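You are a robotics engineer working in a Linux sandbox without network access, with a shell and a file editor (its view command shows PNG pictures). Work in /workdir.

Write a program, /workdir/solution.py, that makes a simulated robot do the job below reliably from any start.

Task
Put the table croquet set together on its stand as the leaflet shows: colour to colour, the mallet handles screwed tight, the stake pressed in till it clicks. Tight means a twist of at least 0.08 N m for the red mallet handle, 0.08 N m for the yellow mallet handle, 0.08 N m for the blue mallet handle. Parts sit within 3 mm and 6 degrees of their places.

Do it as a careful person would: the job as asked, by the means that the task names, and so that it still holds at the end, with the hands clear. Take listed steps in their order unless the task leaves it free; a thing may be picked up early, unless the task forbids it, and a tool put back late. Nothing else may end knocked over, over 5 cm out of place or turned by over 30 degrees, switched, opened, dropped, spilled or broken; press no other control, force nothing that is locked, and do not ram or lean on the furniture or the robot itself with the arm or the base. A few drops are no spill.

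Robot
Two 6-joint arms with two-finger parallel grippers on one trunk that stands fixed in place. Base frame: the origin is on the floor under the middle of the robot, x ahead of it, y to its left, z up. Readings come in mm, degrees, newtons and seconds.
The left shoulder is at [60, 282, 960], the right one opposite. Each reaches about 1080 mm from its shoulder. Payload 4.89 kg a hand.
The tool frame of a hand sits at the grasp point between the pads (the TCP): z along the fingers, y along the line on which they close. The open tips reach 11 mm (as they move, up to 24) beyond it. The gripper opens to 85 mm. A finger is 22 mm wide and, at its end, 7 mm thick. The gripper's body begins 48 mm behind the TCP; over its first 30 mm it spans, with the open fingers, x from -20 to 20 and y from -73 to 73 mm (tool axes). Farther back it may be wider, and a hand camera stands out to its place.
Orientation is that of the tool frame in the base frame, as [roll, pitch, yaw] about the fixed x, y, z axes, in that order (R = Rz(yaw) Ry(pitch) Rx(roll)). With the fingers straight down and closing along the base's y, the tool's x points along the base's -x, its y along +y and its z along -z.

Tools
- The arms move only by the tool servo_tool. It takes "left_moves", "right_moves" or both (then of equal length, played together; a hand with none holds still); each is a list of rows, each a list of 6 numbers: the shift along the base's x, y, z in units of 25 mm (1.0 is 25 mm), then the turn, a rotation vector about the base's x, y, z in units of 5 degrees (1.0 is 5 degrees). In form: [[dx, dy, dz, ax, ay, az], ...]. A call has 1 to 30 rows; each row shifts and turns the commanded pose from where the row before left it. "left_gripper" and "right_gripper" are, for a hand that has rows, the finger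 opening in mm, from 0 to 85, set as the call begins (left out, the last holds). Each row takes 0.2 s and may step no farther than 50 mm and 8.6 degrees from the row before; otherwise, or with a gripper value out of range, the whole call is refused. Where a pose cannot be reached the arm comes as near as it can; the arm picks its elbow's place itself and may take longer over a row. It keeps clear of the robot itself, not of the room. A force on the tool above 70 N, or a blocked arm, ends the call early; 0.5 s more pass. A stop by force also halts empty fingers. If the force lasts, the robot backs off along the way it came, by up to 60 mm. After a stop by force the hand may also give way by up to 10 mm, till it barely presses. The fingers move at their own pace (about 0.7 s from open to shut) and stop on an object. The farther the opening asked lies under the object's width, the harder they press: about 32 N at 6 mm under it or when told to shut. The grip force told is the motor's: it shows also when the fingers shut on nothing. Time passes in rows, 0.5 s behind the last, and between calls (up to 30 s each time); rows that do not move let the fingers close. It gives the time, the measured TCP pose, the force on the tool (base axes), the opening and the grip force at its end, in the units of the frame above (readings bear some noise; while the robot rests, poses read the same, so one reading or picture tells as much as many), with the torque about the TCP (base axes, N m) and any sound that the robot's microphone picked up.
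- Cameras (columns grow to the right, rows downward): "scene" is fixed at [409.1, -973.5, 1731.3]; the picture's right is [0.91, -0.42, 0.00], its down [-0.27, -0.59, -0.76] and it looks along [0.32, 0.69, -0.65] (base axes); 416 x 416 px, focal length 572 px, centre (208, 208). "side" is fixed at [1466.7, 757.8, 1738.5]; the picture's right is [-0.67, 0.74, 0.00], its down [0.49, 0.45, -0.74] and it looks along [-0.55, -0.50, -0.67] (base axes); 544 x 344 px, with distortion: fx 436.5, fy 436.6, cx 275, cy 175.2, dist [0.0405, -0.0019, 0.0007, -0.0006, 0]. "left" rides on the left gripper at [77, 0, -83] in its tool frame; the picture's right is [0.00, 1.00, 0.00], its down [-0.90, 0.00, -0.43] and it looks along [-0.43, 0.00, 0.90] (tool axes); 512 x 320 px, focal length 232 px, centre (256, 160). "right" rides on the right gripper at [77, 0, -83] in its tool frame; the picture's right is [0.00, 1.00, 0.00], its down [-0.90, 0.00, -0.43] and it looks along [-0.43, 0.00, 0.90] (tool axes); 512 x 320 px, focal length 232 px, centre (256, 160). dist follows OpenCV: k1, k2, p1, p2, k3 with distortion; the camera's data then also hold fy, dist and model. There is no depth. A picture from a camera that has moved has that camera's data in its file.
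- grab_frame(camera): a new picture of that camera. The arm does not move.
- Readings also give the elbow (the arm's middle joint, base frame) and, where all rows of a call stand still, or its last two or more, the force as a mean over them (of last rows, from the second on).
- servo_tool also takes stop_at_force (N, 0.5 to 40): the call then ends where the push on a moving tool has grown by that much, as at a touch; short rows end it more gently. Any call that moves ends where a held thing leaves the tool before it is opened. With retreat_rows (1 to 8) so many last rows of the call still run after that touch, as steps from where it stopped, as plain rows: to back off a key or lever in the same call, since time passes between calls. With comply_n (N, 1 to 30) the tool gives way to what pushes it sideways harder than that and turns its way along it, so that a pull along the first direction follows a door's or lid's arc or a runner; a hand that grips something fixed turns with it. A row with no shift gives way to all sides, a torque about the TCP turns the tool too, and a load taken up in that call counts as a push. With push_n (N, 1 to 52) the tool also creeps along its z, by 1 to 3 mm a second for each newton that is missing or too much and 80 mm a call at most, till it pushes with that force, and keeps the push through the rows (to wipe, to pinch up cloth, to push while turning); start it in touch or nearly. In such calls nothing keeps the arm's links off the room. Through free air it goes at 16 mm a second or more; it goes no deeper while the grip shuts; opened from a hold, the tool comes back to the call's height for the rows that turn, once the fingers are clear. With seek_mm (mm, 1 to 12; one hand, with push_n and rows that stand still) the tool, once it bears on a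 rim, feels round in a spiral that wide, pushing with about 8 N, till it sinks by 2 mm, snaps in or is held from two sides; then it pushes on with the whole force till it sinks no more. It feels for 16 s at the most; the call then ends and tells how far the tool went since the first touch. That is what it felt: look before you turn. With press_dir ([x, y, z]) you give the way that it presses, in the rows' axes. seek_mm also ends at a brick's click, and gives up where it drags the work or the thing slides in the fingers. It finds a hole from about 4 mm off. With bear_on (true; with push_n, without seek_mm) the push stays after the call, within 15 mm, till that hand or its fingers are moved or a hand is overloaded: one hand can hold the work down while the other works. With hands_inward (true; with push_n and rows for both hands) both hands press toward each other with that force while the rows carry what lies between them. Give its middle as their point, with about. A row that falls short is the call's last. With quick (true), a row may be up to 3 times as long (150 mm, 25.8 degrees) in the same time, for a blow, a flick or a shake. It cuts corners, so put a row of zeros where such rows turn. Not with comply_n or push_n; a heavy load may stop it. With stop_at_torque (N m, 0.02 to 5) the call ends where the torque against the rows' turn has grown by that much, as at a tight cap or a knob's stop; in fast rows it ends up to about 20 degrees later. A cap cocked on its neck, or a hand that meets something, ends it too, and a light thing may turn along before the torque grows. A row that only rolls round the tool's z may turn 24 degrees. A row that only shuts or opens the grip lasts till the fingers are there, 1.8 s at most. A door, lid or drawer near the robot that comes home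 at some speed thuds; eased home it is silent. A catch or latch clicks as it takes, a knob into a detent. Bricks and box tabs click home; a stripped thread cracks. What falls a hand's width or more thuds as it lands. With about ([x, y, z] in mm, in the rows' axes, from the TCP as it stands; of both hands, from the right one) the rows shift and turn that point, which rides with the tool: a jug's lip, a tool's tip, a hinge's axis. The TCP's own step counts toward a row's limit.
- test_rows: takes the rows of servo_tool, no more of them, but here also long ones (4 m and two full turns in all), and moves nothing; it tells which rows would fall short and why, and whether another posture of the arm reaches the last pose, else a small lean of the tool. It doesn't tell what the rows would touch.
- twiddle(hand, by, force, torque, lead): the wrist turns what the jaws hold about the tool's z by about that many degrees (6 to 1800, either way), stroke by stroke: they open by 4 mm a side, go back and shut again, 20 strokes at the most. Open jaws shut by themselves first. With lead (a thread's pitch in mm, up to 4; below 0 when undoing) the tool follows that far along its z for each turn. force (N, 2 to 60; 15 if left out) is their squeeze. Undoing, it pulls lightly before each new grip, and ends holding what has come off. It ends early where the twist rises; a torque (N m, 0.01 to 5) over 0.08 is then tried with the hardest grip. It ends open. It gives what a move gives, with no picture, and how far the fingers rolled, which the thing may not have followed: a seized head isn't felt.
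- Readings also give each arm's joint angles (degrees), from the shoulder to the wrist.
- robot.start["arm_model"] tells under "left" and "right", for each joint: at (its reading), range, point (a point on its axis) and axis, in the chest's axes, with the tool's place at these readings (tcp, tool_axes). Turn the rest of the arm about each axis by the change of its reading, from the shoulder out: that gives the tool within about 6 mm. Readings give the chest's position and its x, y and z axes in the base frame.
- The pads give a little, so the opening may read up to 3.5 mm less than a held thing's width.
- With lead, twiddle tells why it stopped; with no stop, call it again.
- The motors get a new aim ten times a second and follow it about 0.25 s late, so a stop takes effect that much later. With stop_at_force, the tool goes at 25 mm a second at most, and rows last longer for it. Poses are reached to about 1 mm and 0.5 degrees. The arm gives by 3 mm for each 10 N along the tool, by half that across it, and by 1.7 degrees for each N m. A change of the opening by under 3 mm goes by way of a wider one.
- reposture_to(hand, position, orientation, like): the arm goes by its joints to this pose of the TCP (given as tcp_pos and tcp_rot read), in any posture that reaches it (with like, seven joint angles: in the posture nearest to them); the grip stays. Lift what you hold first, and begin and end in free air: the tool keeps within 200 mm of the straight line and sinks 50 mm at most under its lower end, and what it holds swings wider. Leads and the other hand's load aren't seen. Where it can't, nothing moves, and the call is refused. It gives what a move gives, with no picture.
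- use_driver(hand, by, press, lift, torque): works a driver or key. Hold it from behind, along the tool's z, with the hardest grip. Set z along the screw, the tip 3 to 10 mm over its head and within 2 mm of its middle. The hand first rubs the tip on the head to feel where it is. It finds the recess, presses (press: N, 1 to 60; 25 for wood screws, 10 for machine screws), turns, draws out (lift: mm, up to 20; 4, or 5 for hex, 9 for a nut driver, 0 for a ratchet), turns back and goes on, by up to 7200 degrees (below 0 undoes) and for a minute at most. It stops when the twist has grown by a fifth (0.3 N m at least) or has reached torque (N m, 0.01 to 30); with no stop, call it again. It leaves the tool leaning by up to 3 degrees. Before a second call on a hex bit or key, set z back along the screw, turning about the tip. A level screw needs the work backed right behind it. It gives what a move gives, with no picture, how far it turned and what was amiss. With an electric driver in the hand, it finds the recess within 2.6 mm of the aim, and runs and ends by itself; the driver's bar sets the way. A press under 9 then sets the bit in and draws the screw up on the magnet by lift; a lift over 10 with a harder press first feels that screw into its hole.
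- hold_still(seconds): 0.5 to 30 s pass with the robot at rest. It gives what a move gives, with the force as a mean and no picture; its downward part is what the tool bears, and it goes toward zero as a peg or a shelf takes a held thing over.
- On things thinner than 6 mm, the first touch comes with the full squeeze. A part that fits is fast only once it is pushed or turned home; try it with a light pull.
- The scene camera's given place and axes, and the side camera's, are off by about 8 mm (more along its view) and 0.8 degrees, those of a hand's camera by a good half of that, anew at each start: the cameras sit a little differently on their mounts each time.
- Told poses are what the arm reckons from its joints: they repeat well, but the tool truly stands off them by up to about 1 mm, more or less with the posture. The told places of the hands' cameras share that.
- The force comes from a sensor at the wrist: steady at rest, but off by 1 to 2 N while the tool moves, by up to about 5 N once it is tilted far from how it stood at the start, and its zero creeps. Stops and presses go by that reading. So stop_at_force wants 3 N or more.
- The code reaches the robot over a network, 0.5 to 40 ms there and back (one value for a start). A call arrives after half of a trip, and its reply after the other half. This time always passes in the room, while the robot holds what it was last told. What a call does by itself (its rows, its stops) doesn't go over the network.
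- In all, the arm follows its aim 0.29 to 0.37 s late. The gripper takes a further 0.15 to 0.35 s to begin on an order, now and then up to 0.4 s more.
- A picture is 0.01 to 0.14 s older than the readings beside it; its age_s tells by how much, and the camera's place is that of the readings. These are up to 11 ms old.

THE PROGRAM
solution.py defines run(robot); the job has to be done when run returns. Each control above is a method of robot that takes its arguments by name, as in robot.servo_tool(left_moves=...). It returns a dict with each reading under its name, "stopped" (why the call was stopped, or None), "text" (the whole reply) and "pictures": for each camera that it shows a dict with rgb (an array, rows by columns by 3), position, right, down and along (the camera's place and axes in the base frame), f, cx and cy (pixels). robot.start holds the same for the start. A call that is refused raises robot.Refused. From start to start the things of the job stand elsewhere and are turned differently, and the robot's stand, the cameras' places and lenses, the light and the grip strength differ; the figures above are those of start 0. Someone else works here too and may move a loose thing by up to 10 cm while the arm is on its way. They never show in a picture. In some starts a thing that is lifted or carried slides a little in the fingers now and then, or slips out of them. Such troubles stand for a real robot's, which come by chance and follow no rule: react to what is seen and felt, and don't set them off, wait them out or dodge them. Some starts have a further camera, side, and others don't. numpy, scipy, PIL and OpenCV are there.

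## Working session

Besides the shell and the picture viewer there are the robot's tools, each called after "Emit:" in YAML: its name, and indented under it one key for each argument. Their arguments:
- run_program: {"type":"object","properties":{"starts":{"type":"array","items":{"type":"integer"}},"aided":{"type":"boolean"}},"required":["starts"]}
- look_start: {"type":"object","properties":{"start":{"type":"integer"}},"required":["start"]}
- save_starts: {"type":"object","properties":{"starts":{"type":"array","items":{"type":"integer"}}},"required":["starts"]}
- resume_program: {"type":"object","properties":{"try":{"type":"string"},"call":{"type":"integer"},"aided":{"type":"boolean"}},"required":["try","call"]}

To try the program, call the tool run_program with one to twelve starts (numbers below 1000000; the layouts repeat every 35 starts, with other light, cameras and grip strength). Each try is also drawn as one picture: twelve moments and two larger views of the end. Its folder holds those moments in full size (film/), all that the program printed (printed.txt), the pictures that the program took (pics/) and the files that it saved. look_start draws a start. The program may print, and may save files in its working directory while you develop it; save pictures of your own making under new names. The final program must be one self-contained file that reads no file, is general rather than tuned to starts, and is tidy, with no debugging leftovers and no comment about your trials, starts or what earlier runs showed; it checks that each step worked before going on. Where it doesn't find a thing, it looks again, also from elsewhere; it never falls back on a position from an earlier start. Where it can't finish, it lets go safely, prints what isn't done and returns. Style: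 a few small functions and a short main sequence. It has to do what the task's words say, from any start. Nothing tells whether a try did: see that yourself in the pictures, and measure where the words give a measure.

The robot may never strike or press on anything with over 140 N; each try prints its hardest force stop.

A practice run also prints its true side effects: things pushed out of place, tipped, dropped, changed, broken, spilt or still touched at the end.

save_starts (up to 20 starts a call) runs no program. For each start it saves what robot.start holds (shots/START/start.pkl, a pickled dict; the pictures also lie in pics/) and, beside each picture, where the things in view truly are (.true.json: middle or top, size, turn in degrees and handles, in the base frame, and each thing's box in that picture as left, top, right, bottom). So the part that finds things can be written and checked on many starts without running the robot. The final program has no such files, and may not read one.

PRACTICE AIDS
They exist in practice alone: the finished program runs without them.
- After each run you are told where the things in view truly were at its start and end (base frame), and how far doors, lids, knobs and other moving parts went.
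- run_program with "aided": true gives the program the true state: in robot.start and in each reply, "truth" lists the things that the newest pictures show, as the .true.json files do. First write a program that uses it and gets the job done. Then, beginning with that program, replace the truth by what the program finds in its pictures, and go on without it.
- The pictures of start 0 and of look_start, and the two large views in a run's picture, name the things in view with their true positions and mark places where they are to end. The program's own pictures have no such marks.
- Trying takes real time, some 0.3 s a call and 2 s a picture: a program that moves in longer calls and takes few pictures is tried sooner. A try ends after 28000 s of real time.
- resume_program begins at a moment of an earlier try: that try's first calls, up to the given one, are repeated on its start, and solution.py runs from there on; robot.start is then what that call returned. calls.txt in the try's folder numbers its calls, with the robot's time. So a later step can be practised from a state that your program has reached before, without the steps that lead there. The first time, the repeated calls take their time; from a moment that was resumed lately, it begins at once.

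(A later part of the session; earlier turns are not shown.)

Emit:
run_program:
  starts: [430,431,433,434,436,438,440,442,444,446,448,452]
  aided: true

```text
start 430: the program ran to its end; ended at 1035 s after 451 calls; force stops 0; side effects: cq hoop1 on the floor; picture: runs/045_start430/film.png
truly, at the start (base frame, mm): croquet stand middle [807.0, 97.0, 758.0], turned 28.0 degrees; red mallet head middle [742.0, 281.0, 753.0], turned 2.0 degrees; red croquet ball middle [756.0, 583.0, 764.0], turned 91.0 degrees; yellow mallet head middle [679.0, 369.0, 761.0], turned -45.0 degrees; yellow croquet ball middle [894.0, 272.0, 756.0], turned -153.0 degrees; blue mallet head middle [949.0, 480.0, 761.0], turned -60.0 degrees; blue croquet ball middle [874.0, 381.0, 764.0], turned 88.0 degrees; wire hoop middle [724.0, -140.0, 782.0], turned -84.0 degrees; wire hoop middle [798.0, -133.0, 782.0], turned -84.0 degrees; wire hoop middle [734.0, -249.0, 782.0], turned -84.0 degrees; wire hoop middle [809.0, -242.0, 782.0], turned -84.0 degrees; red mallet handle middle [917.0, -206.0, 849.0], turned -84.0 degrees; yellow mallet handle middle [906.0, -87.0, 849.0], turned -84.0 degrees; blue mallet handle middle [911.0, -146.0, 849.0], turned -84.0 degrees; striped stake middle [923.0, -266.0, 803.0], turned -84.0 degrees; croquet parts board middle [825.0, -185.0, 751.0], turned -84.0 degrees
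truly, at the end (base frame, mm): croquet stand middle [778.0, 98.0, 758.0], turned 28.0 degrees; red mallet head middle [678.0, 101.0, 773.0], turned 28.0 degrees; red croquet ball middle [703.0, 52.0, 778.0], turned 0.0 degrees; yellow mallet head middle [755.0, 141.0, 773.0], turned -152.0 degrees; yellow croquet ball middle [781.0, 93.0, 778.0], turned -155.0 degrees; blue mallet head middle [832.0, 183.0, 773.0], turned -152.0 degrees; blue croquet ball middle [859.0, 134.0, 778.0], turned 85.0 degrees; wire hoop middle [712.0, -1.0, 794.0], turned -152.0 degrees; wire hoop middle [11.0, -284.0, 2.0], turned -83.0 degrees; wire hoop middle [846.0, 70.0, 794.0], turned -152.0 degrees; wire hoop middle [763.0, 26.0, 794.0], turned -153.0 degrees; red mallet handle middle [678.0, 101.0, 884.0], turned -58.0 degrees; yellow mallet handle middle [755.0, 141.0, 884.0], turned -71.0 degrees; blue mallet handle middle [832.0, 183.0, 884.0], turned -58.0 degrees; striped stake middle [805.0, 47.0, 816.0], turned -56.0 degrees; croquet parts board middle [825.0, 470.0, 746.0], turned -90.0 degrees
hoop 1: it slipped out of the fingers
hoop 3: it slipped out of the fingers
hoop 4: it slipped out of the fingers
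hoop 4: the hoop is not where it was
hoop 4: there is no place to look from
hoop 4: the hoop is not where it was
hoop 4: the hoop is not where it was
Not done: hoop 4

start 431: the program ran to its end; ended at 1140 s after 483 calls; force stops 0; side effects: cq hoop0 on the floor; picture: runs/045_start431/film.png
truly, at the start (base frame, mm): croquet stand middle [830.0, -30.0, 758.0], turned -179.0 degrees; red mallet head middle [689.0, 271.0, 761.0], turned -78.0 degrees; red croquet ball middle [817.0, 119.0, 756.0], turned 17.0 degrees; yellow mallet head middle [824.0, 295.0, 761.0], turned 95.0 degrees; yellow croquet ball middle [702.0, 95.0, 756.0], turned 8.0 degrees; blue mallet head middle [926.0, 315.0, 761.0], turned -138.0 degrees; blue croquet ball middle [868.0, 486.0, 764.0], turned 14.0 degrees; wire hoop middle [729.0, -235.0, 782.0], turned -90.0 degrees; wire hoop middle [804.0, -235.0, 782.0], turned -90.0 degrees; wire hoop middle [728.0, -345.0, 782.0], turned -90.0 degrees; wire hoop middle [803.0, -345.0, 782.0], turned -90.0 degrees; red mallet handle middle [915.0, -320.0, 849.0], turned -90.0 degrees; yellow mallet handle middle [915.0, -200.0, 849.0], turned -90.0 degrees; blue mallet handle middle [915.0, -260.0, 849.0], turned -90.0 degrees; striped stake middle [915.0, -380.0, 803.0], turned -90.0 degrees
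truly, at the end (base frame, mm): croquet stand middle [767.0, -12.0, 758.0], turned 153.0 degrees; red mallet head middle [824.0, -96.0, 773.0], turned 153.0 degrees; red croquet ball middle [849.0, -46.0, 778.0], turned -10.0 degrees; yellow mallet head middle [745.0, -56.0, 773.0], turned -26.0 degrees; yellow croquet ball middle [770.0, -7.0, 778.0], turned 12.0 degrees; blue mallet head middle [667.0, -19.0, 773.0], turned 153.0 degrees; blue croquet ball middle [691.0, 33.0, 778.0], turned -72.0 degrees; wire hoop middle [443.0, -165.0, 2.0], turned -66.0 degrees; wire hoop middle [887.0, -8.0, 794.0], turned 154.0 degrees; wire hoop middle [751.0, 59.0, 794.0], turned -26.0 degrees; wire hoop middle [835.0, 17.0, 794.0], turned -26.0 degrees; red mallet handle middle [824.0, -96.0, 884.0], turned -72.0 degrees; yellow mallet handle middle [745.0, -56.0, 884.0], turned -70.0 degrees; blue mallet handle middle [667.0, -19.0, 884.0], turned -78.0 degrees; striped stake middle [793.0, 40.0, 816.0], turned -57.0 degrees; croquet parts board middle [828.0, 367.0, 746.0], turned -90.0 degrees
truly, parts that move: kettle lid turns from 0 (shut) to 82 (open) degrees: -0 at the start, -0 to -0 on the way, -0 at the end; toaster cancel button slides from 0 (shut) to 2 (open) mm: -0 at the start, -0 to -0 on the way, -0 at the end
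hoop 1: it slipped out of the fingers
hoop 3: it slipped out of the fingers
hoop 3: the hoop is not where it was
hoop 4: there is no place to look from
hoop 4: the hoop is not where it was
hoop 4: the hoop is not where it was
hoop 4: there is no place to look from
hoop 4: the hoop is not where it was
Not done: hoop 4

start 433: the program ran to its end; ended at 797 s after 367 calls; force stops 0; side effects: none; picture: runs/045_start433/film.png
truly, at the start (base frame, mm): croquet stand middle [840.0, -14.0, 758.0], turned 6.0 degrees; red mallet head middle [786.0, 276.0, 758.0], turned -55.0 degrees; red croquet ball middle [623.0, 229.0, 756.0], turned 73.0 degrees; yellow mallet head middle [754.0, 202.0, 753.0], turned -172.0 degrees; yellow croquet ball middle [910.0, 211.0, 756.0], turned 22.0 degrees; blue mallet head middle [886.0, 500.0, 761.0], turned 167.0 degrees; blue croquet ball middle [599.0, 494.0, 756.0], turned -165.0 degrees; wire hoop middle [679.0, -185.0, 782.0], turned -90.0 degrees; wire hoop middle [754.0, -185.0, 782.0], turned -90.0 degrees; wire hoop middle [678.0, -295.0, 782.0], turned -90.0 degrees; wire hoop middle [754.0, -295.0, 782.0], turned -90.0 degrees; red mallet handle middle [865.0, -270.0, 849.0], turned -90.0 degrees; yellow mallet handle middle [865.0, -150.0, 849.0], turned -90.0 degrees; blue mallet handle middle [865.0, -210.0, 849.0], turned -90.0 degrees; striped stake middle [865.0, -330.0, 803.0], turned -90.0 degrees; croquet parts board middle [775.0, -240.0, 751.0], turned -90.0 degrees
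truly, at the end (base frame, mm): croquet stand middle [722.0, 17.0, 758.0], turned 6.0 degrees; red mallet head middle [630.0, 59.0, 773.0], turned 5.0 degrees; red croquet ball middle [635.0, 3.0, 778.0], turned 50.0 degrees; yellow mallet head middle [718.0, 67.0, 773.0], turned -174.0 degrees; yellow croquet ball middle [723.0, 11.0, 778.0], turned -2.0 degrees; blue mallet head middle [805.0, 76.0, 773.0], turned 6.0 degrees; blue croquet ball middle [811.0, 20.0, 778.0], turned -159.0 degrees; wire hoop middle [681.0, -46.0, 794.0], turned 6.0 degrees; wire hoop middle [624.0, -49.0, 794.0], turned -174.0 degrees; wire hoop middle [823.0, -55.0, 762.0], turned -7.0 degrees; wire hoop middle [833.0, -30.0, 794.0], turned 5.0 degrees; red mallet handle middle [630.0, 59.0, 884.0], turned -55.0 degrees; yellow mallet handle middle [718.0, 67.0, 884.0], turned -66.0 degrees; blue mallet handle middle [805.0, 76.0, 884.0], turned -71.0 degrees; striped stake middle [728.0, -40.0, 816.0], turned -70.0 degrees; croquet parts board middle [789.0, 418.0, 746.0], turned -92.0 degrees
hoop 1: it slipped out of the fingers
hoop 3: it slipped out of the fingers
hoop 4: it slipped out of the fingers
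The set is together.

start 434: the program ran to its end; ended at 877 s after 393 calls; force stops 0; side effects: none; picture: runs/045_start434/film.png
truly, at the start (base frame, mm): croquet stand middle [829.0, 168.0, 758.0], turned 111.0 degrees; red mallet head middle [756.0, 428.0, 761.0], turned 42.0 degrees; red croquet ball middle [895.0, 369.0, 764.0], turned 81.0 degrees; yellow mallet head middle [709.0, 564.0, 761.0], turned 10.0 degrees; yellow croquet ball middle [666.0, 57.0, 756.0], turned -121.0 degrees; blue mallet head middle [662.0, 496.0, 761.0], turned -28.0 degrees; blue croquet ball middle [960.0, 488.0, 764.0], turned -95.0 degrees; wire hoop middle [730.0, -128.0, 782.0], turned -93.0 degrees; wire hoop middle [805.0, -132.0, 782.0], turned -93.0 degrees; wire hoop middle [724.0, -238.0, 782.0], turned -93.0 degrees; wire hoop middle [798.0, -242.0, 782.0], turned -93.0 degrees; red mallet handle middle [911.0, -224.0, 849.0], turned -93.0 degrees; yellow mallet handle middle [918.0, -104.0, 849.0], turned -93.0 degrees; blue mallet handle middle [915.0, -164.0, 849.0], turned -93.0 degrees; striped stake middle [908.0, -284.0, 803.0], turned -93.0 degrees; croquet parts board middle [823.0, -188.0, 751.0], turned -93.0 degrees
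truly, at the end (base frame, mm): croquet stand middle [708.0, 124.0, 758.0], turned 93.0 degrees; red mallet head middle [663.0, 34.0, 773.0], turned -87.0 degrees; red croquet ball middle [719.0, 36.0, 778.0], turned 64.0 degrees; yellow mallet head middle [658.0, 121.0, 773.0], turned -87.0 degrees; yellow croquet ball middle [714.0, 124.0, 778.0], turned -119.0 degrees; blue mallet head middle [653.0, 209.0, 773.0], turned -87.0 degrees; blue croquet ball middle [709.0, 212.0, 778.0], turned -155.0 degrees; wire hoop middle [767.0, 80.0, 794.0], turned -87.0 degrees; wire hoop middle [769.0, 22.0, 794.0], turned -87.0 degrees; wire hoop middle [762.0, 174.0, 794.0], turned -87.0 degrees; wire hoop middle [761.0, 232.0, 794.0], turned 93.0 degrees; red mallet handle middle [663.0, 34.0, 884.0], turned -73.0 degrees; yellow mallet handle middle [658.0, 121.0, 884.0], turned -71.0 degrees; blue mallet handle middle [653.0, 209.0, 884.0], turned -63.0 degrees; striped stake middle [766.0, 127.0, 816.0], turned -60.0 degrees; croquet parts board middle [815.0, 468.0, 746.0], turned -89.0 degrees
hoop 1: it slipped out of the fingers
hoop 3: it slipped out of the fingers
hoop 4: it slipped out of the fingers
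The set is together.

start 436: the program ran to its end; ended at 1250 s after 522 calls; force stops 0; side effects: none; picture: runs/045_start436/film.png
truly, at the start (base frame, mm): croquet stand middle [836.0, 50.0, 758.0], turned 21.0 degrees; red mallet head middle [687.0, 542.0, 758.0], turned -110.0 degrees; red croquet ball middle [956.0, 225.0, 756.0], turned -23.0 degrees; yellow mallet head middle [821.0, 506.0, 761.0], turned -41.0 degrees; yellow croquet ball middle [749.0, 465.0, 764.0], turned 140.0 degrees; blue mallet head middle [827.0, 270.0, 758.0], turned -124.0 degrees; blue croquet ball middle [671.0, 414.0, 764.0], turned -53.0 degrees; wire hoop middle [729.0, -185.0, 782.0], turned -90.0 degrees; wire hoop middle [804.0, -185.0, 782.0], turned -90.0 degrees; wire hoop middle [728.0, -295.0, 782.0], turned -90.0 degrees; wire hoop middle [804.0, -295.0, 782.0], turned -90.0 degrees; red mallet handle middle [915.0, -270.0, 849.0], turned -90.0 degrees; yellow mallet handle middle [915.0, -150.0, 849.0], turned -90.0 degrees; blue mallet handle middle [915.0, -210.0, 849.0], turned -90.0 degrees; striped stake middle [915.0, -330.0, 803.0], turned -90.0 degrees; croquet parts board middle [820.0, 413.0, 746.0], turned -87.0 degrees
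truly, at the end (base frame, mm): croquet stand middle [777.0, 66.0, 758.0], turned 22.0 degrees; red mallet head middle [677.0, 80.0, 773.0], turned -158.0 degrees; red croquet ball middle [697.0, 28.0, 778.0], turned -33.0 degrees; yellow mallet head middle [758.0, 112.0, 773.0], turned -158.0 degrees; yellow croquet ball middle [779.0, 60.0, 778.0], turned 100.0 degrees; blue mallet head middle [840.0, 144.0, 773.0], turned -158.0 degrees; blue croquet ball middle [861.0, 93.0, 778.0], turned -92.0 degrees; wire hoop middle [754.0, -4.0, 794.0], turned -158.0 degrees; wire hoop middle [701.0, -27.0, 794.0], turned 22.0 degrees; wire hoop middle [954.0, 86.0, 742.0], turned -68.0 degrees; wire hoop middle [842.0, 30.0, 794.0], turned -159.0 degrees; red mallet handle middle [677.0, 80.0, 884.0], turned -54.0 degrees; yellow mallet handle middle [758.0, 112.0, 884.0], turned -72.0 degrees; blue mallet handle middle [840.0, 144.0, 884.0], turned -67.0 degrees; striped stake middle [798.0, 12.0, 816.0], turned -68.0 degrees; croquet parts board middle [820.0, 413.0, 746.0], turned -87.0 degrees
hoop 1: it slipped out of the fingers
hoop 1: it slipped out of the fingers
hoop 3: it slipped out of the fingers
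hoop 4: it slipped out of the fingers
hoop 4: no way was found to take it
hoop 4: no way was found to take it
hoop 4: no way was found to take it
hoop 4: no way was found to take it
Not done: hoop 4

start 438: the program ran to its end; ended at 1255 s after 511 calls; force stops 0; side effects: cq hoop1 on the floor; picture: runs/045_start438/film.png
truly, at the start (base frame, mm): croquet stand middle [749.0, 127.0, 758.0], turned -86.0 degrees; red mallet head middle [891.0, 264.0, 753.0], turned -92.0 degrees; red croquet ball middle [892.0, 588.0, 764.0], turned -45.0 degrees; yellow mallet head middle [964.0, 518.0, 761.0], turned 154.0 degrees; yellow croquet ball middle [803.0, 651.0, 756.0], turned -131.0 degrees; blue mallet head middle [660.0, 480.0, 758.0], turned -106.0 degrees; blue croquet ball middle [853.0, 353.0, 764.0], turned 91.0 degrees; wire hoop middle [720.0, -126.0, 782.0], turned -93.0 degrees; wire hoop middle [795.0, -130.0, 782.0], turned -93.0 degrees; wire hoop middle [714.0, -236.0, 782.0], turned -93.0 degrees; wire hoop middle [789.0, -240.0, 782.0], turned -93.0 degrees; red mallet handle middle [901.0, -222.0, 849.0], turned -93.0 degrees; yellow mallet handle middle [908.0, -102.0, 849.0], turned -93.0 degrees; blue mallet handle middle [905.0, -162.0, 849.0], turned -93.0 degrees; striped stake middle [898.0, -282.0, 803.0], turned -93.0 degrees; croquet parts board middle [825.0, 470.0, 746.0], turned -90.0 degrees
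truly, at the end (base frame, mm): croquet stand middle [749.0, 127.0, 758.0], turned -86.0 degrees; red mallet head middle [792.0, 218.0, 773.0], turned -86.0 degrees; red croquet ball middle [736.0, 214.0, 778.0], turned -71.0 degrees; yellow mallet head middle [799.0, 131.0, 773.0], turned 94.0 degrees; yellow croquet ball middle [743.0, 127.0, 778.0], turned 144.0 degrees; blue mallet head middle [804.0, 44.0, 773.0], turned -86.0 degrees; blue croquet ball middle [749.0, 39.0, 778.0], turned 65.0 degrees; wire hoop middle [695.0, 76.0, 794.0], turned -86.0 degrees; wire hoop middle [834.0, -78.0, 2.0], turned -101.0 degrees; wire hoop middle [728.0, -108.0, 750.0], turned -4.0 degrees; wire hoop middle [688.0, 170.0, 794.0], turned -85.0 degrees; red mallet handle middle [792.0, 218.0, 884.0], turned -64.0 degrees; yellow mallet handle middle [799.0, 131.0, 884.0], turned -68.0 degrees; blue mallet handle middle [804.0, 44.0, 884.0], turned -81.0 degrees; striped stake middle [691.0, 123.0, 816.0], turned -59.0 degrees; croquet parts board middle [825.0, 470.0, 746.0], turned -90.0 degrees
truly, parts that move: kettle switch turns from 0 (shut) to 14 (open) degrees: 0 at the start, 0 to 0 on the way, 0 at the end
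hoop 1: it slipped out of the fingers
hoop 1: it slipped out of the fingers
hoop 1: it slipped out of the fingers
hoop 1: it slipped out of the fingers
hoop 1: it slipped out of the fingers
hoop 3: the hoop is not where it was
hoop 3: it slipped out of the fingers
hoop 4: the hoop is not where it was
hoop 4: the hoop is not where it was
hoop 4: the hoop is not where it was
hoop 4: the hoop is not where it was
hoop 4: the hoop is not where it was
Not done: hoop 1, hoop 4

start 440: the program ran to its end; ended at 1306 s after 517 calls; force stops 0; side effects: none; picture: runs/045_start440/film.png
truly, at the start (base frame, mm): croquet stand middle [748.0, -28.0, 758.0], turned 121.0 degrees; red mallet head middle [736.0, 175.0, 757.0], turned 34.0 degrees; red croquet ball middle [628.0, 420.0, 764.0], turned 108.0 degrees; yellow mallet head middle [805.0, 320.0, 761.0], turned -65.0 degrees; yellow croquet ball middle [878.0, 214.0, 764.0], turned -144.0 degrees; blue mallet head middle [879.0, 343.0, 761.0], turned -120.0 degrees; blue croquet ball middle [631.0, 215.0, 764.0], turned -176.0 degrees; wire hoop middle [670.0, -286.0, 782.0], turned -90.0 degrees; wire hoop middle [745.0, -286.0, 782.0], turned -90.0 degrees; wire hoop middle [670.0, -396.0, 782.0], turned -90.0 degrees; wire hoop middle [745.0, -396.0, 782.0], turned -90.0 degrees; red mallet handle middle [857.0, -371.0, 849.0], turned -90.0 degrees; yellow mallet handle middle [857.0, -251.0, 849.0], turned -90.0 degrees; blue mallet handle middle [857.0, -311.0, 849.0], turned -90.0 degrees; striped stake middle [856.0, -431.0, 803.0], turned -90.0 degrees; croquet parts board middle [767.0, -341.0, 751.0], turned -90.0 degrees
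truly, at the end (base frame, mm): croquet stand middle [719.0, -28.0, 758.0], turned 121.0 degrees; red mallet head middle [720.0, -130.0, 773.0], turned -59.0 degrees; red croquet ball middle [769.0, -101.0, 778.0], turned 78.0 degrees; yellow mallet head middle [676.0, -54.0, 773.0], turned -59.0 degrees; yellow croquet ball middle [724.0, -25.0, 778.0], turned -174.0 degrees; blue mallet head middle [631.0, 22.0, 773.0], turned -60.0 degrees; blue croquet ball middle [679.0, 51.0, 778.0], turned -175.0 degrees; wire hoop middle [793.0, -38.0, 794.0], turned -59.0 degrees; wire hoop middle [823.0, -88.0, 794.0], turned 121.0 degrees; wire hoop middle [715.0, 92.0, 794.0], turned -60.0 degrees; wire hoop middle [794.0, -58.0, 762.0], turned 83.0 degrees; red mallet handle middle [720.0, -130.0, 884.0], turned -74.0 degrees; yellow mallet handle middle [676.0, -54.0, 884.0], turned -73.0 degrees; blue mallet handle middle [631.0, 22.0, 884.0], turned -58.0 degrees; striped stake middle [768.0, 2.0, 816.0], turned -59.0 degrees; croquet parts board middle [766.0, -341.0, 751.0], turned -90.0 degrees
truly, parts that move: toaster browning dial turns from 0 (shut) to 250 (open) degrees: 100 at the start, 100 to 100 on the way, 100 at the end; toaster cancel button slides from 0 (shut) to 2 (open) mm: -0 at the start, -0 to -0 on the way, -0 at the end
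blue mallet head: it slipped out of the fingers
hoop 1: it slipped out of the fingers
hoop 1: the fingers did not close on it
hoop 3: it slipped out of the fingers
hoop 3: no way was found to take it
hoop 3: no way was found to take it
hoop 3: no way was found to take it
hoop 3: no way was found to take it
hoop 4: it slipped out of the fingers
Not done: hoop 3

start 442: the program ran to its end; ended at 1355 s after 586 calls; force stops 0; side effects: none; picture: runs/045_start442/film.png
truly, at the start (base frame, mm): croquet stand middle [819.0, 2.0, 758.0], turned -95.0 degrees; red mallet head middle [750.0, 445.0, 758.0], turned -90.0 degrees; red croquet ball middle [624.0, 129.0, 756.0], turned -168.0 degrees; yellow mallet head middle [672.0, 467.0, 753.0], turned 177.0 degrees; yellow croquet ball middle [735.0, 161.0, 756.0], turned -171.0 degrees; blue mallet head middle [906.0, 220.0, 761.0], turned 10.0 degrees; blue croquet ball middle [667.0, 20.0, 756.0], turned 156.0 degrees; wire hoop middle [679.0, -285.0, 782.0], turned -90.0 degrees; wire hoop middle [754.0, -285.0, 782.0], turned -90.0 degrees; wire hoop middle [678.0, -395.0, 782.0], turned -90.0 degrees; wire hoop middle [753.0, -395.0, 782.0], turned -90.0 degrees; red mallet handle middle [865.0, -370.0, 849.0], turned -90.0 degrees; yellow mallet handle middle [865.0, -250.0, 849.0], turned -90.0 degrees; blue mallet handle middle [865.0, -310.0, 849.0], turned -90.0 degrees; striped stake middle [865.0, -430.0, 803.0], turned -90.0 degrees; croquet parts board middle [768.0, 306.0, 746.0], turned -86.0 degrees
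truly, at the end (base frame, mm): croquet stand middle [728.0, -73.0, 758.0], turned -158.0 degrees; red mallet head middle [829.0, -87.0, 773.0], turned -158.0 degrees; red croquet ball middle [808.0, -34.0, 778.0], turned -175.0 degrees; yellow mallet head middle [747.0, -120.0, 773.0], turned -158.0 degrees; yellow croquet ball middle [726.0, -67.0, 778.0], turned -178.0 degrees; blue mallet head middle [665.0, -152.0, 773.0], turned 22.0 degrees; blue croquet ball middle [645.0, -100.0, 778.0], turned 177.0 degrees; wire hoop middle [803.0, 22.0, 794.0], turned 22.0 degrees; wire hoop middle [750.0, 0.0, 794.0], turned 21.0 degrees; wire hoop middle [609.0, -58.0, 794.0], turned -158.0 degrees; wire hoop middle [663.0, -38.0, 794.0], turned 22.0 degrees; red mallet handle middle [829.0, -87.0, 884.0], turned -52.0 degrees; yellow mallet handle middle [747.0, -120.0, 884.0], turned -84.0 degrees; blue mallet handle middle [665.0, -152.0, 884.0], turned -84.0 degrees; striped stake middle [707.0, -19.0, 816.0], turned -54.0 degrees; croquet parts board middle [774.0, -340.0, 751.0], turned -90.0 degrees
truly, parts that move: toaster cancel button slides from 0 (shut) to 2 (open) mm: -0 at the start, -0 to -0 on the way, -0 at the end
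hoop 1: it slipped out of the fingers
hoop 2: it slipped out of the fingers
hoop 3: it slipped out of the fingers
hoop 3: it does not show between the fingers
hoop 3: it slipped out of the fingers
hoop 3: it slipped out of the fingers
hoop 4: it slipped out of the fingers
hoop 4: it slipped out of the fingers
hoop 4: it slipped out of the fingers
The set is together.

start 444: the program ran to its end; ended at 856 s after 392 calls; force stops 0; side effects: none; picture: runs/045_start444/film.png
truly, at the start (base frame, mm): croquet stand middle [790.0, 5.0, 758.0], turned -50.0 degrees; red mallet head middle [789.0, 302.0, 761.0], turned 92.0 degrees; red croquet ball middle [636.0, 281.0, 764.0], turned 109.0 degrees; yellow mallet head middle [757.0, 485.0, 753.0], turned 75.0 degrees; yellow croquet ball middle [918.0, 319.0, 764.0], turned -146.0 degrees; blue mallet head middle [844.0, 258.0, 761.0], turned -112.0 degrees; blue croquet ball middle [773.0, 393.0, 764.0], turned -3.0 degrees; wire hoop middle [679.0, -285.0, 782.0], turned -90.0 degrees; wire hoop middle [754.0, -285.0, 782.0], turned -90.0 degrees; wire hoop middle [678.0, -395.0, 782.0], turned -90.0 degrees; wire hoop middle [753.0, -395.0, 782.0], turned -90.0 degrees; red mallet handle middle [865.0, -370.0, 849.0], turned -90.0 degrees; yellow mallet handle middle [865.0, -250.0, 849.0], turned -90.0 degrees; blue mallet handle middle [865.0, -310.0, 849.0], turned -90.0 degrees; striped stake middle [865.0, -430.0, 803.0], turned -90.0 degrees; croquet parts board middle [782.0, 305.0, 746.0], turned -91.0 degrees
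truly, at the end (base frame, mm): croquet stand middle [716.0, 3.0, 758.0], turned -67.0 degrees; red mallet head middle [729.0, 103.0, 773.0], turned 112.0 degrees; red croquet ball middle [676.0, 82.0, 778.0], turned 102.0 degrees; yellow mallet head middle [762.0, 22.0, 773.0], turned -68.0 degrees; yellow croquet ball middle [710.0, 1.0, 778.0], turned 175.0 degrees; blue mallet head middle [796.0, -59.0, 773.0], turned -67.0 degrees; blue croquet ball middle [744.0, -81.0, 778.0], turned -40.0 degrees; wire hoop middle [645.0, 25.0, 794.0], turned -68.0 degrees; wire hoop middle [623.0, 78.0, 794.0], turned -67.0 degrees; wire hoop middle [703.0, -116.0, 794.0], turned -67.0 degrees; wire hoop middle [679.0, -63.0, 794.0], turned -67.0 degrees; red mallet handle middle [729.0, 103.0, 884.0], turned -51.0 degrees; yellow mallet handle middle [762.0, 22.0, 884.0], turned -64.0 degrees; blue mallet handle middle [796.0, -59.0, 884.0], turned -67.0 degrees; striped stake middle [662.0, -19.0, 816.0], turned -53.0 degrees; croquet parts board middle [775.0, -341.0, 751.0], turned -90.0 degrees
truly, parts that move: toaster cancel button slides from 0 (shut) to 2 (open) mm: -0 at the start, -0 to -0 on the way, -0 at the end
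hoop 1: it slipped out of the fingers
hoop 3: it slipped out of the fingers
hoop 4: it slipped out of the fingers
The set is together.

start 446: the program ran to its end; ended at 1166 s after 504 calls; force stops 0; side effects: none; picture: runs/045_start446/film.png
truly, at the start (base frame, mm): croquet stand middle [743.0, 41.0, 758.0], turned -178.0 degrees; red mallet head middle [716.0, 220.0, 753.0], turned -51.0 degrees; red croquet ball middle [623.0, 254.0, 756.0], turned -40.0 degrees; yellow mallet head middle [796.0, 551.0, 759.0], turned 106.0 degrees; yellow croquet ball middle [866.0, 168.0, 756.0], turned -17.0 degrees; blue mallet head middle [905.0, 501.0, 761.0], turned 110.0 degrees; blue croquet ball middle [918.0, 330.0, 764.0], turned -1.0 degrees; wire hoop middle [659.0, -183.0, 782.0], turned -91.0 degrees; wire hoop middle [734.0, -184.0, 782.0], turned -91.0 degrees; wire hoop middle [657.0, -293.0, 782.0], turned -91.0 degrees; wire hoop middle [732.0, -294.0, 782.0], turned -91.0 degrees; red mallet handle middle [844.0, -270.0, 849.0], turned -91.0 degrees; yellow mallet handle middle [845.0, -150.0, 849.0], turned -91.0 degrees; blue mallet handle middle [845.0, -210.0, 849.0], turned -91.0 degrees; striped stake middle [843.0, -330.0, 803.0], turned -91.0 degrees; croquet parts board middle [784.0, 419.0, 746.0], turned -84.0 degrees
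truly, at the end (base frame, mm): croquet stand middle [715.0, -19.0, 758.0], turned -178.0 degrees; red mallet head middle [804.0, -66.0, 773.0], turned 2.0 degrees; red croquet ball middle [803.0, -10.0, 778.0], turned -69.0 degrees; yellow mallet head middle [716.0, -68.0, 773.0], turned 2.0 degrees; yellow croquet ball middle [715.0, -13.0, 778.0], turned -16.0 degrees; blue mallet head middle [628.0, -71.0, 773.0], turned 2.0 degrees; blue croquet ball middle [627.0, -15.0, 778.0], turned -31.0 degrees; wire hoop middle [818.0, 41.0, 794.0], turned 2.0 degrees; wire hoop middle [666.0, 38.0, 794.0], turned 2.0 degrees; wire hoop middle [608.0, 35.0, 794.0], turned 2.0 degrees; wire hoop middle [760.0, 39.0, 794.0], turned 2.0 degrees; red mallet handle middle [804.0, -66.0, 884.0], turned -85.0 degrees; yellow mallet handle middle [716.0, -68.0, 884.0], turned -80.0 degrees; blue mallet handle middle [628.0, -71.0, 884.0], turned -66.0 degrees; striped stake middle [713.0, 39.0, 816.0], turned -59.0 degrees; croquet parts board middle [784.0, 419.0, 746.0], turned -84.0 degrees
hoop 1: it slipped out of the fingers
hoop 3: it slipped out of the fingers
hoop 4: the fingers did not close on it
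hoop 4: it slipped out of the fingers
hoop 4: the fingers did not close on it
hoop 4: it does not show between the fingers
The set is together.

start 448: the program ran to its end; ended at 992 s after 428 calls; force stops 0; side effects: cq hoop1 on the floor; picture: runs/045_start448/film.png
truly, at the start (base frame, mm): croquet stand middle [801.0, 31.0, 758.0], turned -94.0 degrees; red mallet head middle [852.0, 458.0, 758.0], turned 26.0 degrees; red croquet ball middle [656.0, 351.0, 756.0], turned 30.0 degrees; yellow mallet head middle [682.0, 436.0, 761.0], turned 88.0 degrees; yellow croquet ball middle [942.0, 43.0, 756.0], turned 51.0 degrees; blue mallet head middle [965.0, 361.0, 761.0], turned -97.0 degrees; blue croquet ball middle [688.0, 219.0, 764.0], turned -91.0 degrees; wire hoop middle [722.0, -274.0, 782.0], turned -97.0 degrees; wire hoop middle [796.0, -284.0, 782.0], turned -97.0 degrees; wire hoop middle [708.0, -383.0, 782.0], turned -97.0 degrees; wire hoop middle [782.0, -393.0, 782.0], turned -97.0 degrees; red mallet handle middle [896.0, -382.0, 849.0], turned -97.0 degrees; yellow mallet handle middle [911.0, -263.0, 849.0], turned -97.0 degrees; blue mallet handle middle [904.0, -323.0, 849.0], turned -97.0 degrees; striped stake middle [889.0, -442.0, 803.0], turned -97.0 degrees
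truly, at the end (base frame, mm): croquet stand middle [727.0, 32.0, 758.0], turned -94.0 degrees; red mallet head middle [783.0, 115.0, 773.0], turned -94.0 degrees; red croquet ball middle [727.0, 120.0, 778.0], turned 24.0 degrees; yellow mallet head middle [778.0, 29.0, 773.0], turned 86.0 degrees; yellow croquet ball middle [721.0, 32.0, 778.0], turned 77.0 degrees; blue mallet head middle [771.0, -59.0, 773.0], turned -94.0 degrees; blue croquet ball middle [715.0, -56.0, 778.0], turned -92.0 degrees; wire hoop middle [678.0, 141.0, 794.0], turned -94.0 degrees; wire hoop middle [870.0, 484.0, 2.0], turned 53.0 degrees; wire hoop middle [673.0, 82.0, 794.0], turned -94.0 degrees; wire hoop middle [665.0, -11.0, 794.0], turned 86.0 degrees; red mallet handle middle [783.0, 115.0, 884.0], turned -59.0 degrees; yellow mallet handle middle [778.0, 29.0, 884.0], turned -71.0 degrees; blue mallet handle middle [771.0, -59.0, 884.0], turned -71.0 degrees; striped stake middle [669.0, 36.0, 816.0], turned -55.0 degrees; croquet parts board middle [811.0, -341.0, 751.0], turned -97.0 degrees
truly, parts that move: toaster cancel button slides from 0 (shut) to 2 (open) mm: -0 at the start, -0 to -0 on the way, -0 at the end; kettle switch turns from 0 (shut) to 14 (open) degrees: 0 at the start, 0 to 0 on the way, 0 at the end; kettle lid turns from 0 (shut) to 82 (open) degrees: -0 at the start, -0 to -0 on the way, -0 at the end
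hoop 1: it slipped out of the fingers
hoop 3: it slipped out of the fingers
hoop 4: there is no place to look from
hoop 4: the hoop is not where it was
hoop 4: the hoop is not where it was
hoop 4: the hoop is not where it was
hoop 4: the hoop is not where it was
Not done: hoop 4

start 452: the program ran to its end; ended at 1300 s after 579 calls; force stops 0; side effects: none; picture: runs/045_start452/film.png
truly, at the start (base frame, mm): croquet stand middle [833.0, 19.0, 758.0], turned 81.0 degrees; red mallet head middle [845.0, 417.0, 761.0], turned 119.0 degrees; red croquet ball middle [694.0, 48.0, 756.0], turned 146.0 degrees; yellow mallet head middle [667.0, 387.0, 760.0], turned -151.0 degrees; yellow croquet ball middle [706.0, 302.0, 764.0], turned 70.0 degrees; blue mallet head middle [936.0, 361.0, 761.0], turned -97.0 degrees; blue croquet ball middle [999.0, 107.0, 756.0], turned 174.0 degrees; wire hoop middle [729.0, -285.0, 782.0], turned -90.0 degrees; wire hoop middle [804.0, -285.0, 782.0], turned -90.0 degrees; wire hoop middle [728.0, -395.0, 782.0], turned -90.0 degrees; wire hoop middle [803.0, -395.0, 782.0], turned -90.0 degrees; red mallet handle middle [915.0, -370.0, 849.0], turned -90.0 degrees; yellow mallet handle middle [915.0, -250.0, 849.0], turned -90.0 degrees; blue mallet handle middle [915.0, -310.0, 849.0], turned -90.0 degrees; striped stake middle [915.0, -430.0, 803.0], turned -90.0 degrees; croquet parts board middle [825.0, 320.0, 746.0], turned -90.0 degrees
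truly, at the end (base frame, mm): croquet stand middle [804.0, 21.0, 758.0], turned 72.0 degrees; red mallet head middle [730.0, -48.0, 773.0], turned 72.0 degrees; red croquet ball middle [782.0, -65.0, 778.0], turned 126.0 degrees; yellow mallet head middle [757.0, 37.0, 773.0], turned 72.0 degrees; yellow croquet ball middle [810.0, 19.0, 778.0], turned 52.0 degrees; blue mallet head middle [784.0, 120.0, 773.0], turned -109.0 degrees; blue croquet ball middle [837.0, 102.0, 778.0], turned -171.0 degrees; wire hoop middle [843.0, -42.0, 794.0], turned 72.0 degrees; wire hoop middle [828.0, -98.0, 794.0], turned -108.0 degrees; wire hoop middle [875.0, 47.0, 794.0], turned -108.0 degrees; wire hoop middle [890.0, 103.0, 794.0], turned 72.0 degrees; red mallet handle middle [730.0, -48.0, 884.0], turned -67.0 degrees; yellow mallet handle middle [757.0, 37.0, 884.0], turned -75.0 degrees; blue mallet handle middle [784.0, 120.0, 884.0], turned -66.0 degrees; striped stake middle [859.0, 3.0, 816.0], turned -57.0 degrees; toaster cancel button middle [770.0, 685.0, 778.0], slid to -0.0 (shut 0.0, open 2.0)
truly, parts that move: toaster cancel button slides from 0 (shut) to 2 (open) mm: -0 at the start, -0 to -0 on the way, -0 at the end
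red mallet head: it slipped out of the fingers
hoop 1: it slipped out of the fingers
hoop 1: it does not sit in its place
hoop 2: it slipped out of the fingers
hoop 3: it slipped out of the fingers
hoop 4: it slipped out of the fingers
hoop 4: it slipped out of the fingers
The set is together.
```

```bash
cd /workdir/dev; ls; wc -l src/*; diff -r src src_bak9 | head -300
```

```text
__pycache__
build.py
e1.py
f.sh
g.sh
h1.py
h2.py
hole.py
hv.py
k1.py
k2.py
k3.py
kall.sh
lg.sh
lib.py
lstat.py
lt.py
m1.py
m2.py
m3.py
m39.py
m4.py
m44.py
m5.py
m6.py
m7.py
mont.py
p1.py
pc.py
pure.py
pv.py
q.py
q2.py
q3.py
q4.py
q5.py
s1.py
src
src_bak1
src_bak2
src_bak3
src_bak4
src_bak5
src_bak6
src_bak7
src_bak8
src_bak9
sub.py
t1.py
t10.py
t11.py
t12.py
t13.py
t14.py
t15.py
t16.py
t17.py
t2.py
t3.py
t4.py
t5.py
t6.py
t7.py
t8.py
t9.py
t_arm.py
t_log.py
t_vis.py
tail_drop.py
tail_job.py
tail_log.py
tail_nip.py
tail_only.py
tail_rdrop.py
tail_rdrop2.py
tail_rdrop3.py
tail_resume.py
tail_survey.py
tail_wire.py
truth.py
v1.py
v2.py
v3.py
v4.py
v5.py
v6.py
vis.py
w1.py
w2.py
w3.py
w4.py
w5.py
w6.py
w7.py
w8.py
  240 src/a_geometry.py
  272 src/b_vision.py
  323 src/c_motion.py
  211 src/d_find.py
  507 src/e_job.py
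 1553 total
diff -r src/a_geometry.py src_bak9/a_geometry.py
195d194
<     rests += [(turn(x=90) @ turn(z=s * roll), height, 48) for roll, height in ((25, 14), (72, 23)) for s in (-1, 1)]
diff -r src/b_vision.py src_bak9/b_vision.py
250c250
< def guesses(views, part, stand, doubt):
---
> def guesses(views, part, stand, doubt, count=6):
270c270,273
<     while merit[best := merit.argmax()] > 0:
---
>     for _ in range(count):
>         best = merit.argmax()
>         if merit[best] <= 0:
>             return
diff -r src/c_motion.py src_bak9/c_motion.py
260,261c260,263
<         def scatter(count):
<             for scale in np.geomspace(0.5, 2, count) * self.random.uniform(0.3, 1, count):
---
>         def vias():
>             for height, point in itertools.product(np.arange(max(start[2], end[2]) + 30, 1140, 30), (start, end)):
>                 yield np.r_[point[:2], height, point[3:]]
>             for scale in np.geomspace(0.5, 2, 2000) * self.random.uniform(0.3, 1, 2000):
264,270d265
< 
<         def vias():
<             for height in np.arange(max(start[2], end[2]) + 30, 1140, 30):
<                 yield from (np.r_[point[:2], height, point[3:]] for point in (start, end))
<                 if arm.load:    # a load goes round things rather than over them
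<                     yield from (np.r_[via[:2], min(via[2], height), via[3:]] for via in scatter(60))
<             yield from scatter(2000)
diff -r src/d_find.py src_bak9/d_find.py
33c33
<         """For lying on its side, for a place that misled before, and for standing where nothing holds it up."""
---
>         """For lying on its side, for a place that misled before, and for standing where no rack holds it up."""
36d35
<         unheld = standing > (bench.origin is None or norm(middles - bench.origin, axis=-1) < 270)
38,41c37,39
<             misled = misled | over(stand, middles.reshape(-1, 3)).reshape(standing.shape)
<         if part.kind == "hoop":                 # on its edge, it has to lean on something on the stand
<             unheld = unheld | ((abs(poses[..., 2, 0]) > 0.75) > over(stand, middles.reshape(-1, 3), 15).reshape(standing.shape))
<         return 0.2 * ~standing + 0.4 * misled + {"hoop": 5, "stake": 0.3}.get(part.kind, 0) * unheld
---
>             misled = misled | over(bench.stand.pose, middles.reshape(-1, 3)).reshape(standing.shape)
>         racked = bench.origin is None or norm(middles - bench.origin, axis=-1) < 270
>         return 0.2 * ~standing + 0.4 * misled + {"hoop": 5, "stake": 0.3}.get(part.kind, 0) * (standing > racked)
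44,45c42
<     rough = itertools.islice(guesses(views, part, stand, doubt), 14 if part.kind == "hoop" else 6)
<     return max((refine(nearest_views(views, part.anchor(guess)), part, guess) for guess in rough),
---
>     return max((refine(nearest_views(views, part.anchor(guess)), part, guess) for guess in guesses(views, part, stand, doubt)),
diff -r src/e_job.py src_bak9/e_job.py
51,60c51,55
< def nips(hoop):
<     """Holds on a fallen hoop: rather on a leg than on the bar, and best square to the wire, both fingertips equally high."""
<     holds = [(hold, width, cost + 15) for hold, width, cost in hoop.catches]
<     legs = [(shift(x, 0, z), abs(z - 22) / 4) for x in (-21, 21) for z in (22, 30, 38, 46, 8)]
<     for wire, cost in legs + [(shift(z=66.5) @ turn(y=90), 25)]:
<         slant = np.degrees(np.arctan2(*(hoop.pose @ wire)[2, 1::-1])) % 180 - 90
<         most = 90 if (hoop.pose @ wire)[2, 3] > hoop.centre()[2] else 30     # a low wire has the rest of the hoop over it
<         holds += [(wire @ turn(z=np.clip(slant, -most, most)) @ hold, width, cost + extra + 20 * abs(hold[2, 2]))
<                   for hold, width, extra in grips((0, 0, 0), 90, 3, (14, 19, 24.5), ACROSS)]
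<     return holds
---
> def levelled(hoop):
>     """The catches of a fallen hoop that lies a little aslant, turned about the leg till both fingertips are equally high."""
>     slant = np.degrees(np.arctan2(hoop.pose[2, 1], hoop.pose[2, 0])) % 180 - 90
>     turns = {s: shift(21 * s) @ turn(z=slant * (abs(slant) < 30)) @ shift(-21 * s) for s in (-1, 1)}
>     return [(turns[np.sign(hold[0, 3])] @ hold, width, cost) for hold, width, cost in hoop.catches]
72c67
<         catches = nips(part) if part.kind == "hoop" and fallen(bench, part) else part.catches
---
>         catches = levelled(part) if part.kind == "hoop" and fallen(bench, part) else part.catches
155d149
<         bench.misses += [tool[:3, 3]] * wire        # should a nip not hold, the next is tried elsewhere
192c186
<     for _ in range(5):
---
>     for _ in range(4):
194,197c188
<         if arm and part.kind == "hoop" and abs(arm.load[1][2, 1]) > 0.5:    # nipped by the bar, which the other hand would need
<             put_down(bench, arm)
<             survey(bench, [part])
<         elif arm and arm.load[1][2, 2] < -0.4:
---
>         if arm and arm.load[1][2, 2] < -0.4:
```

```bash
cd /workdir/runs; ls | tail -30; cut -c1-220 045_start433/printed.txt | tail -30; wc -l 045_start433/dev.log
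```

```text
043_start412
043_start414
043_start416
043_start418
043_start419
043_start421
044_start324
044_start325
044_start326
044_start327
044_start328
044_start329
044_start330
044_start331
044_start332
044_start333
044_start334
044_start335
045_start430
045_start431
045_start433
045_start434
045_start436
045_start438
045_start440
045_start442
045_start444
045_start446
045_start448
045_start452
hoop 1: it slipped out of the fingers
hoop 3: it slipped out of the fingers
hoop 4: it slipped out of the fingers
The set is together.
625 045_start433/dev.log
```

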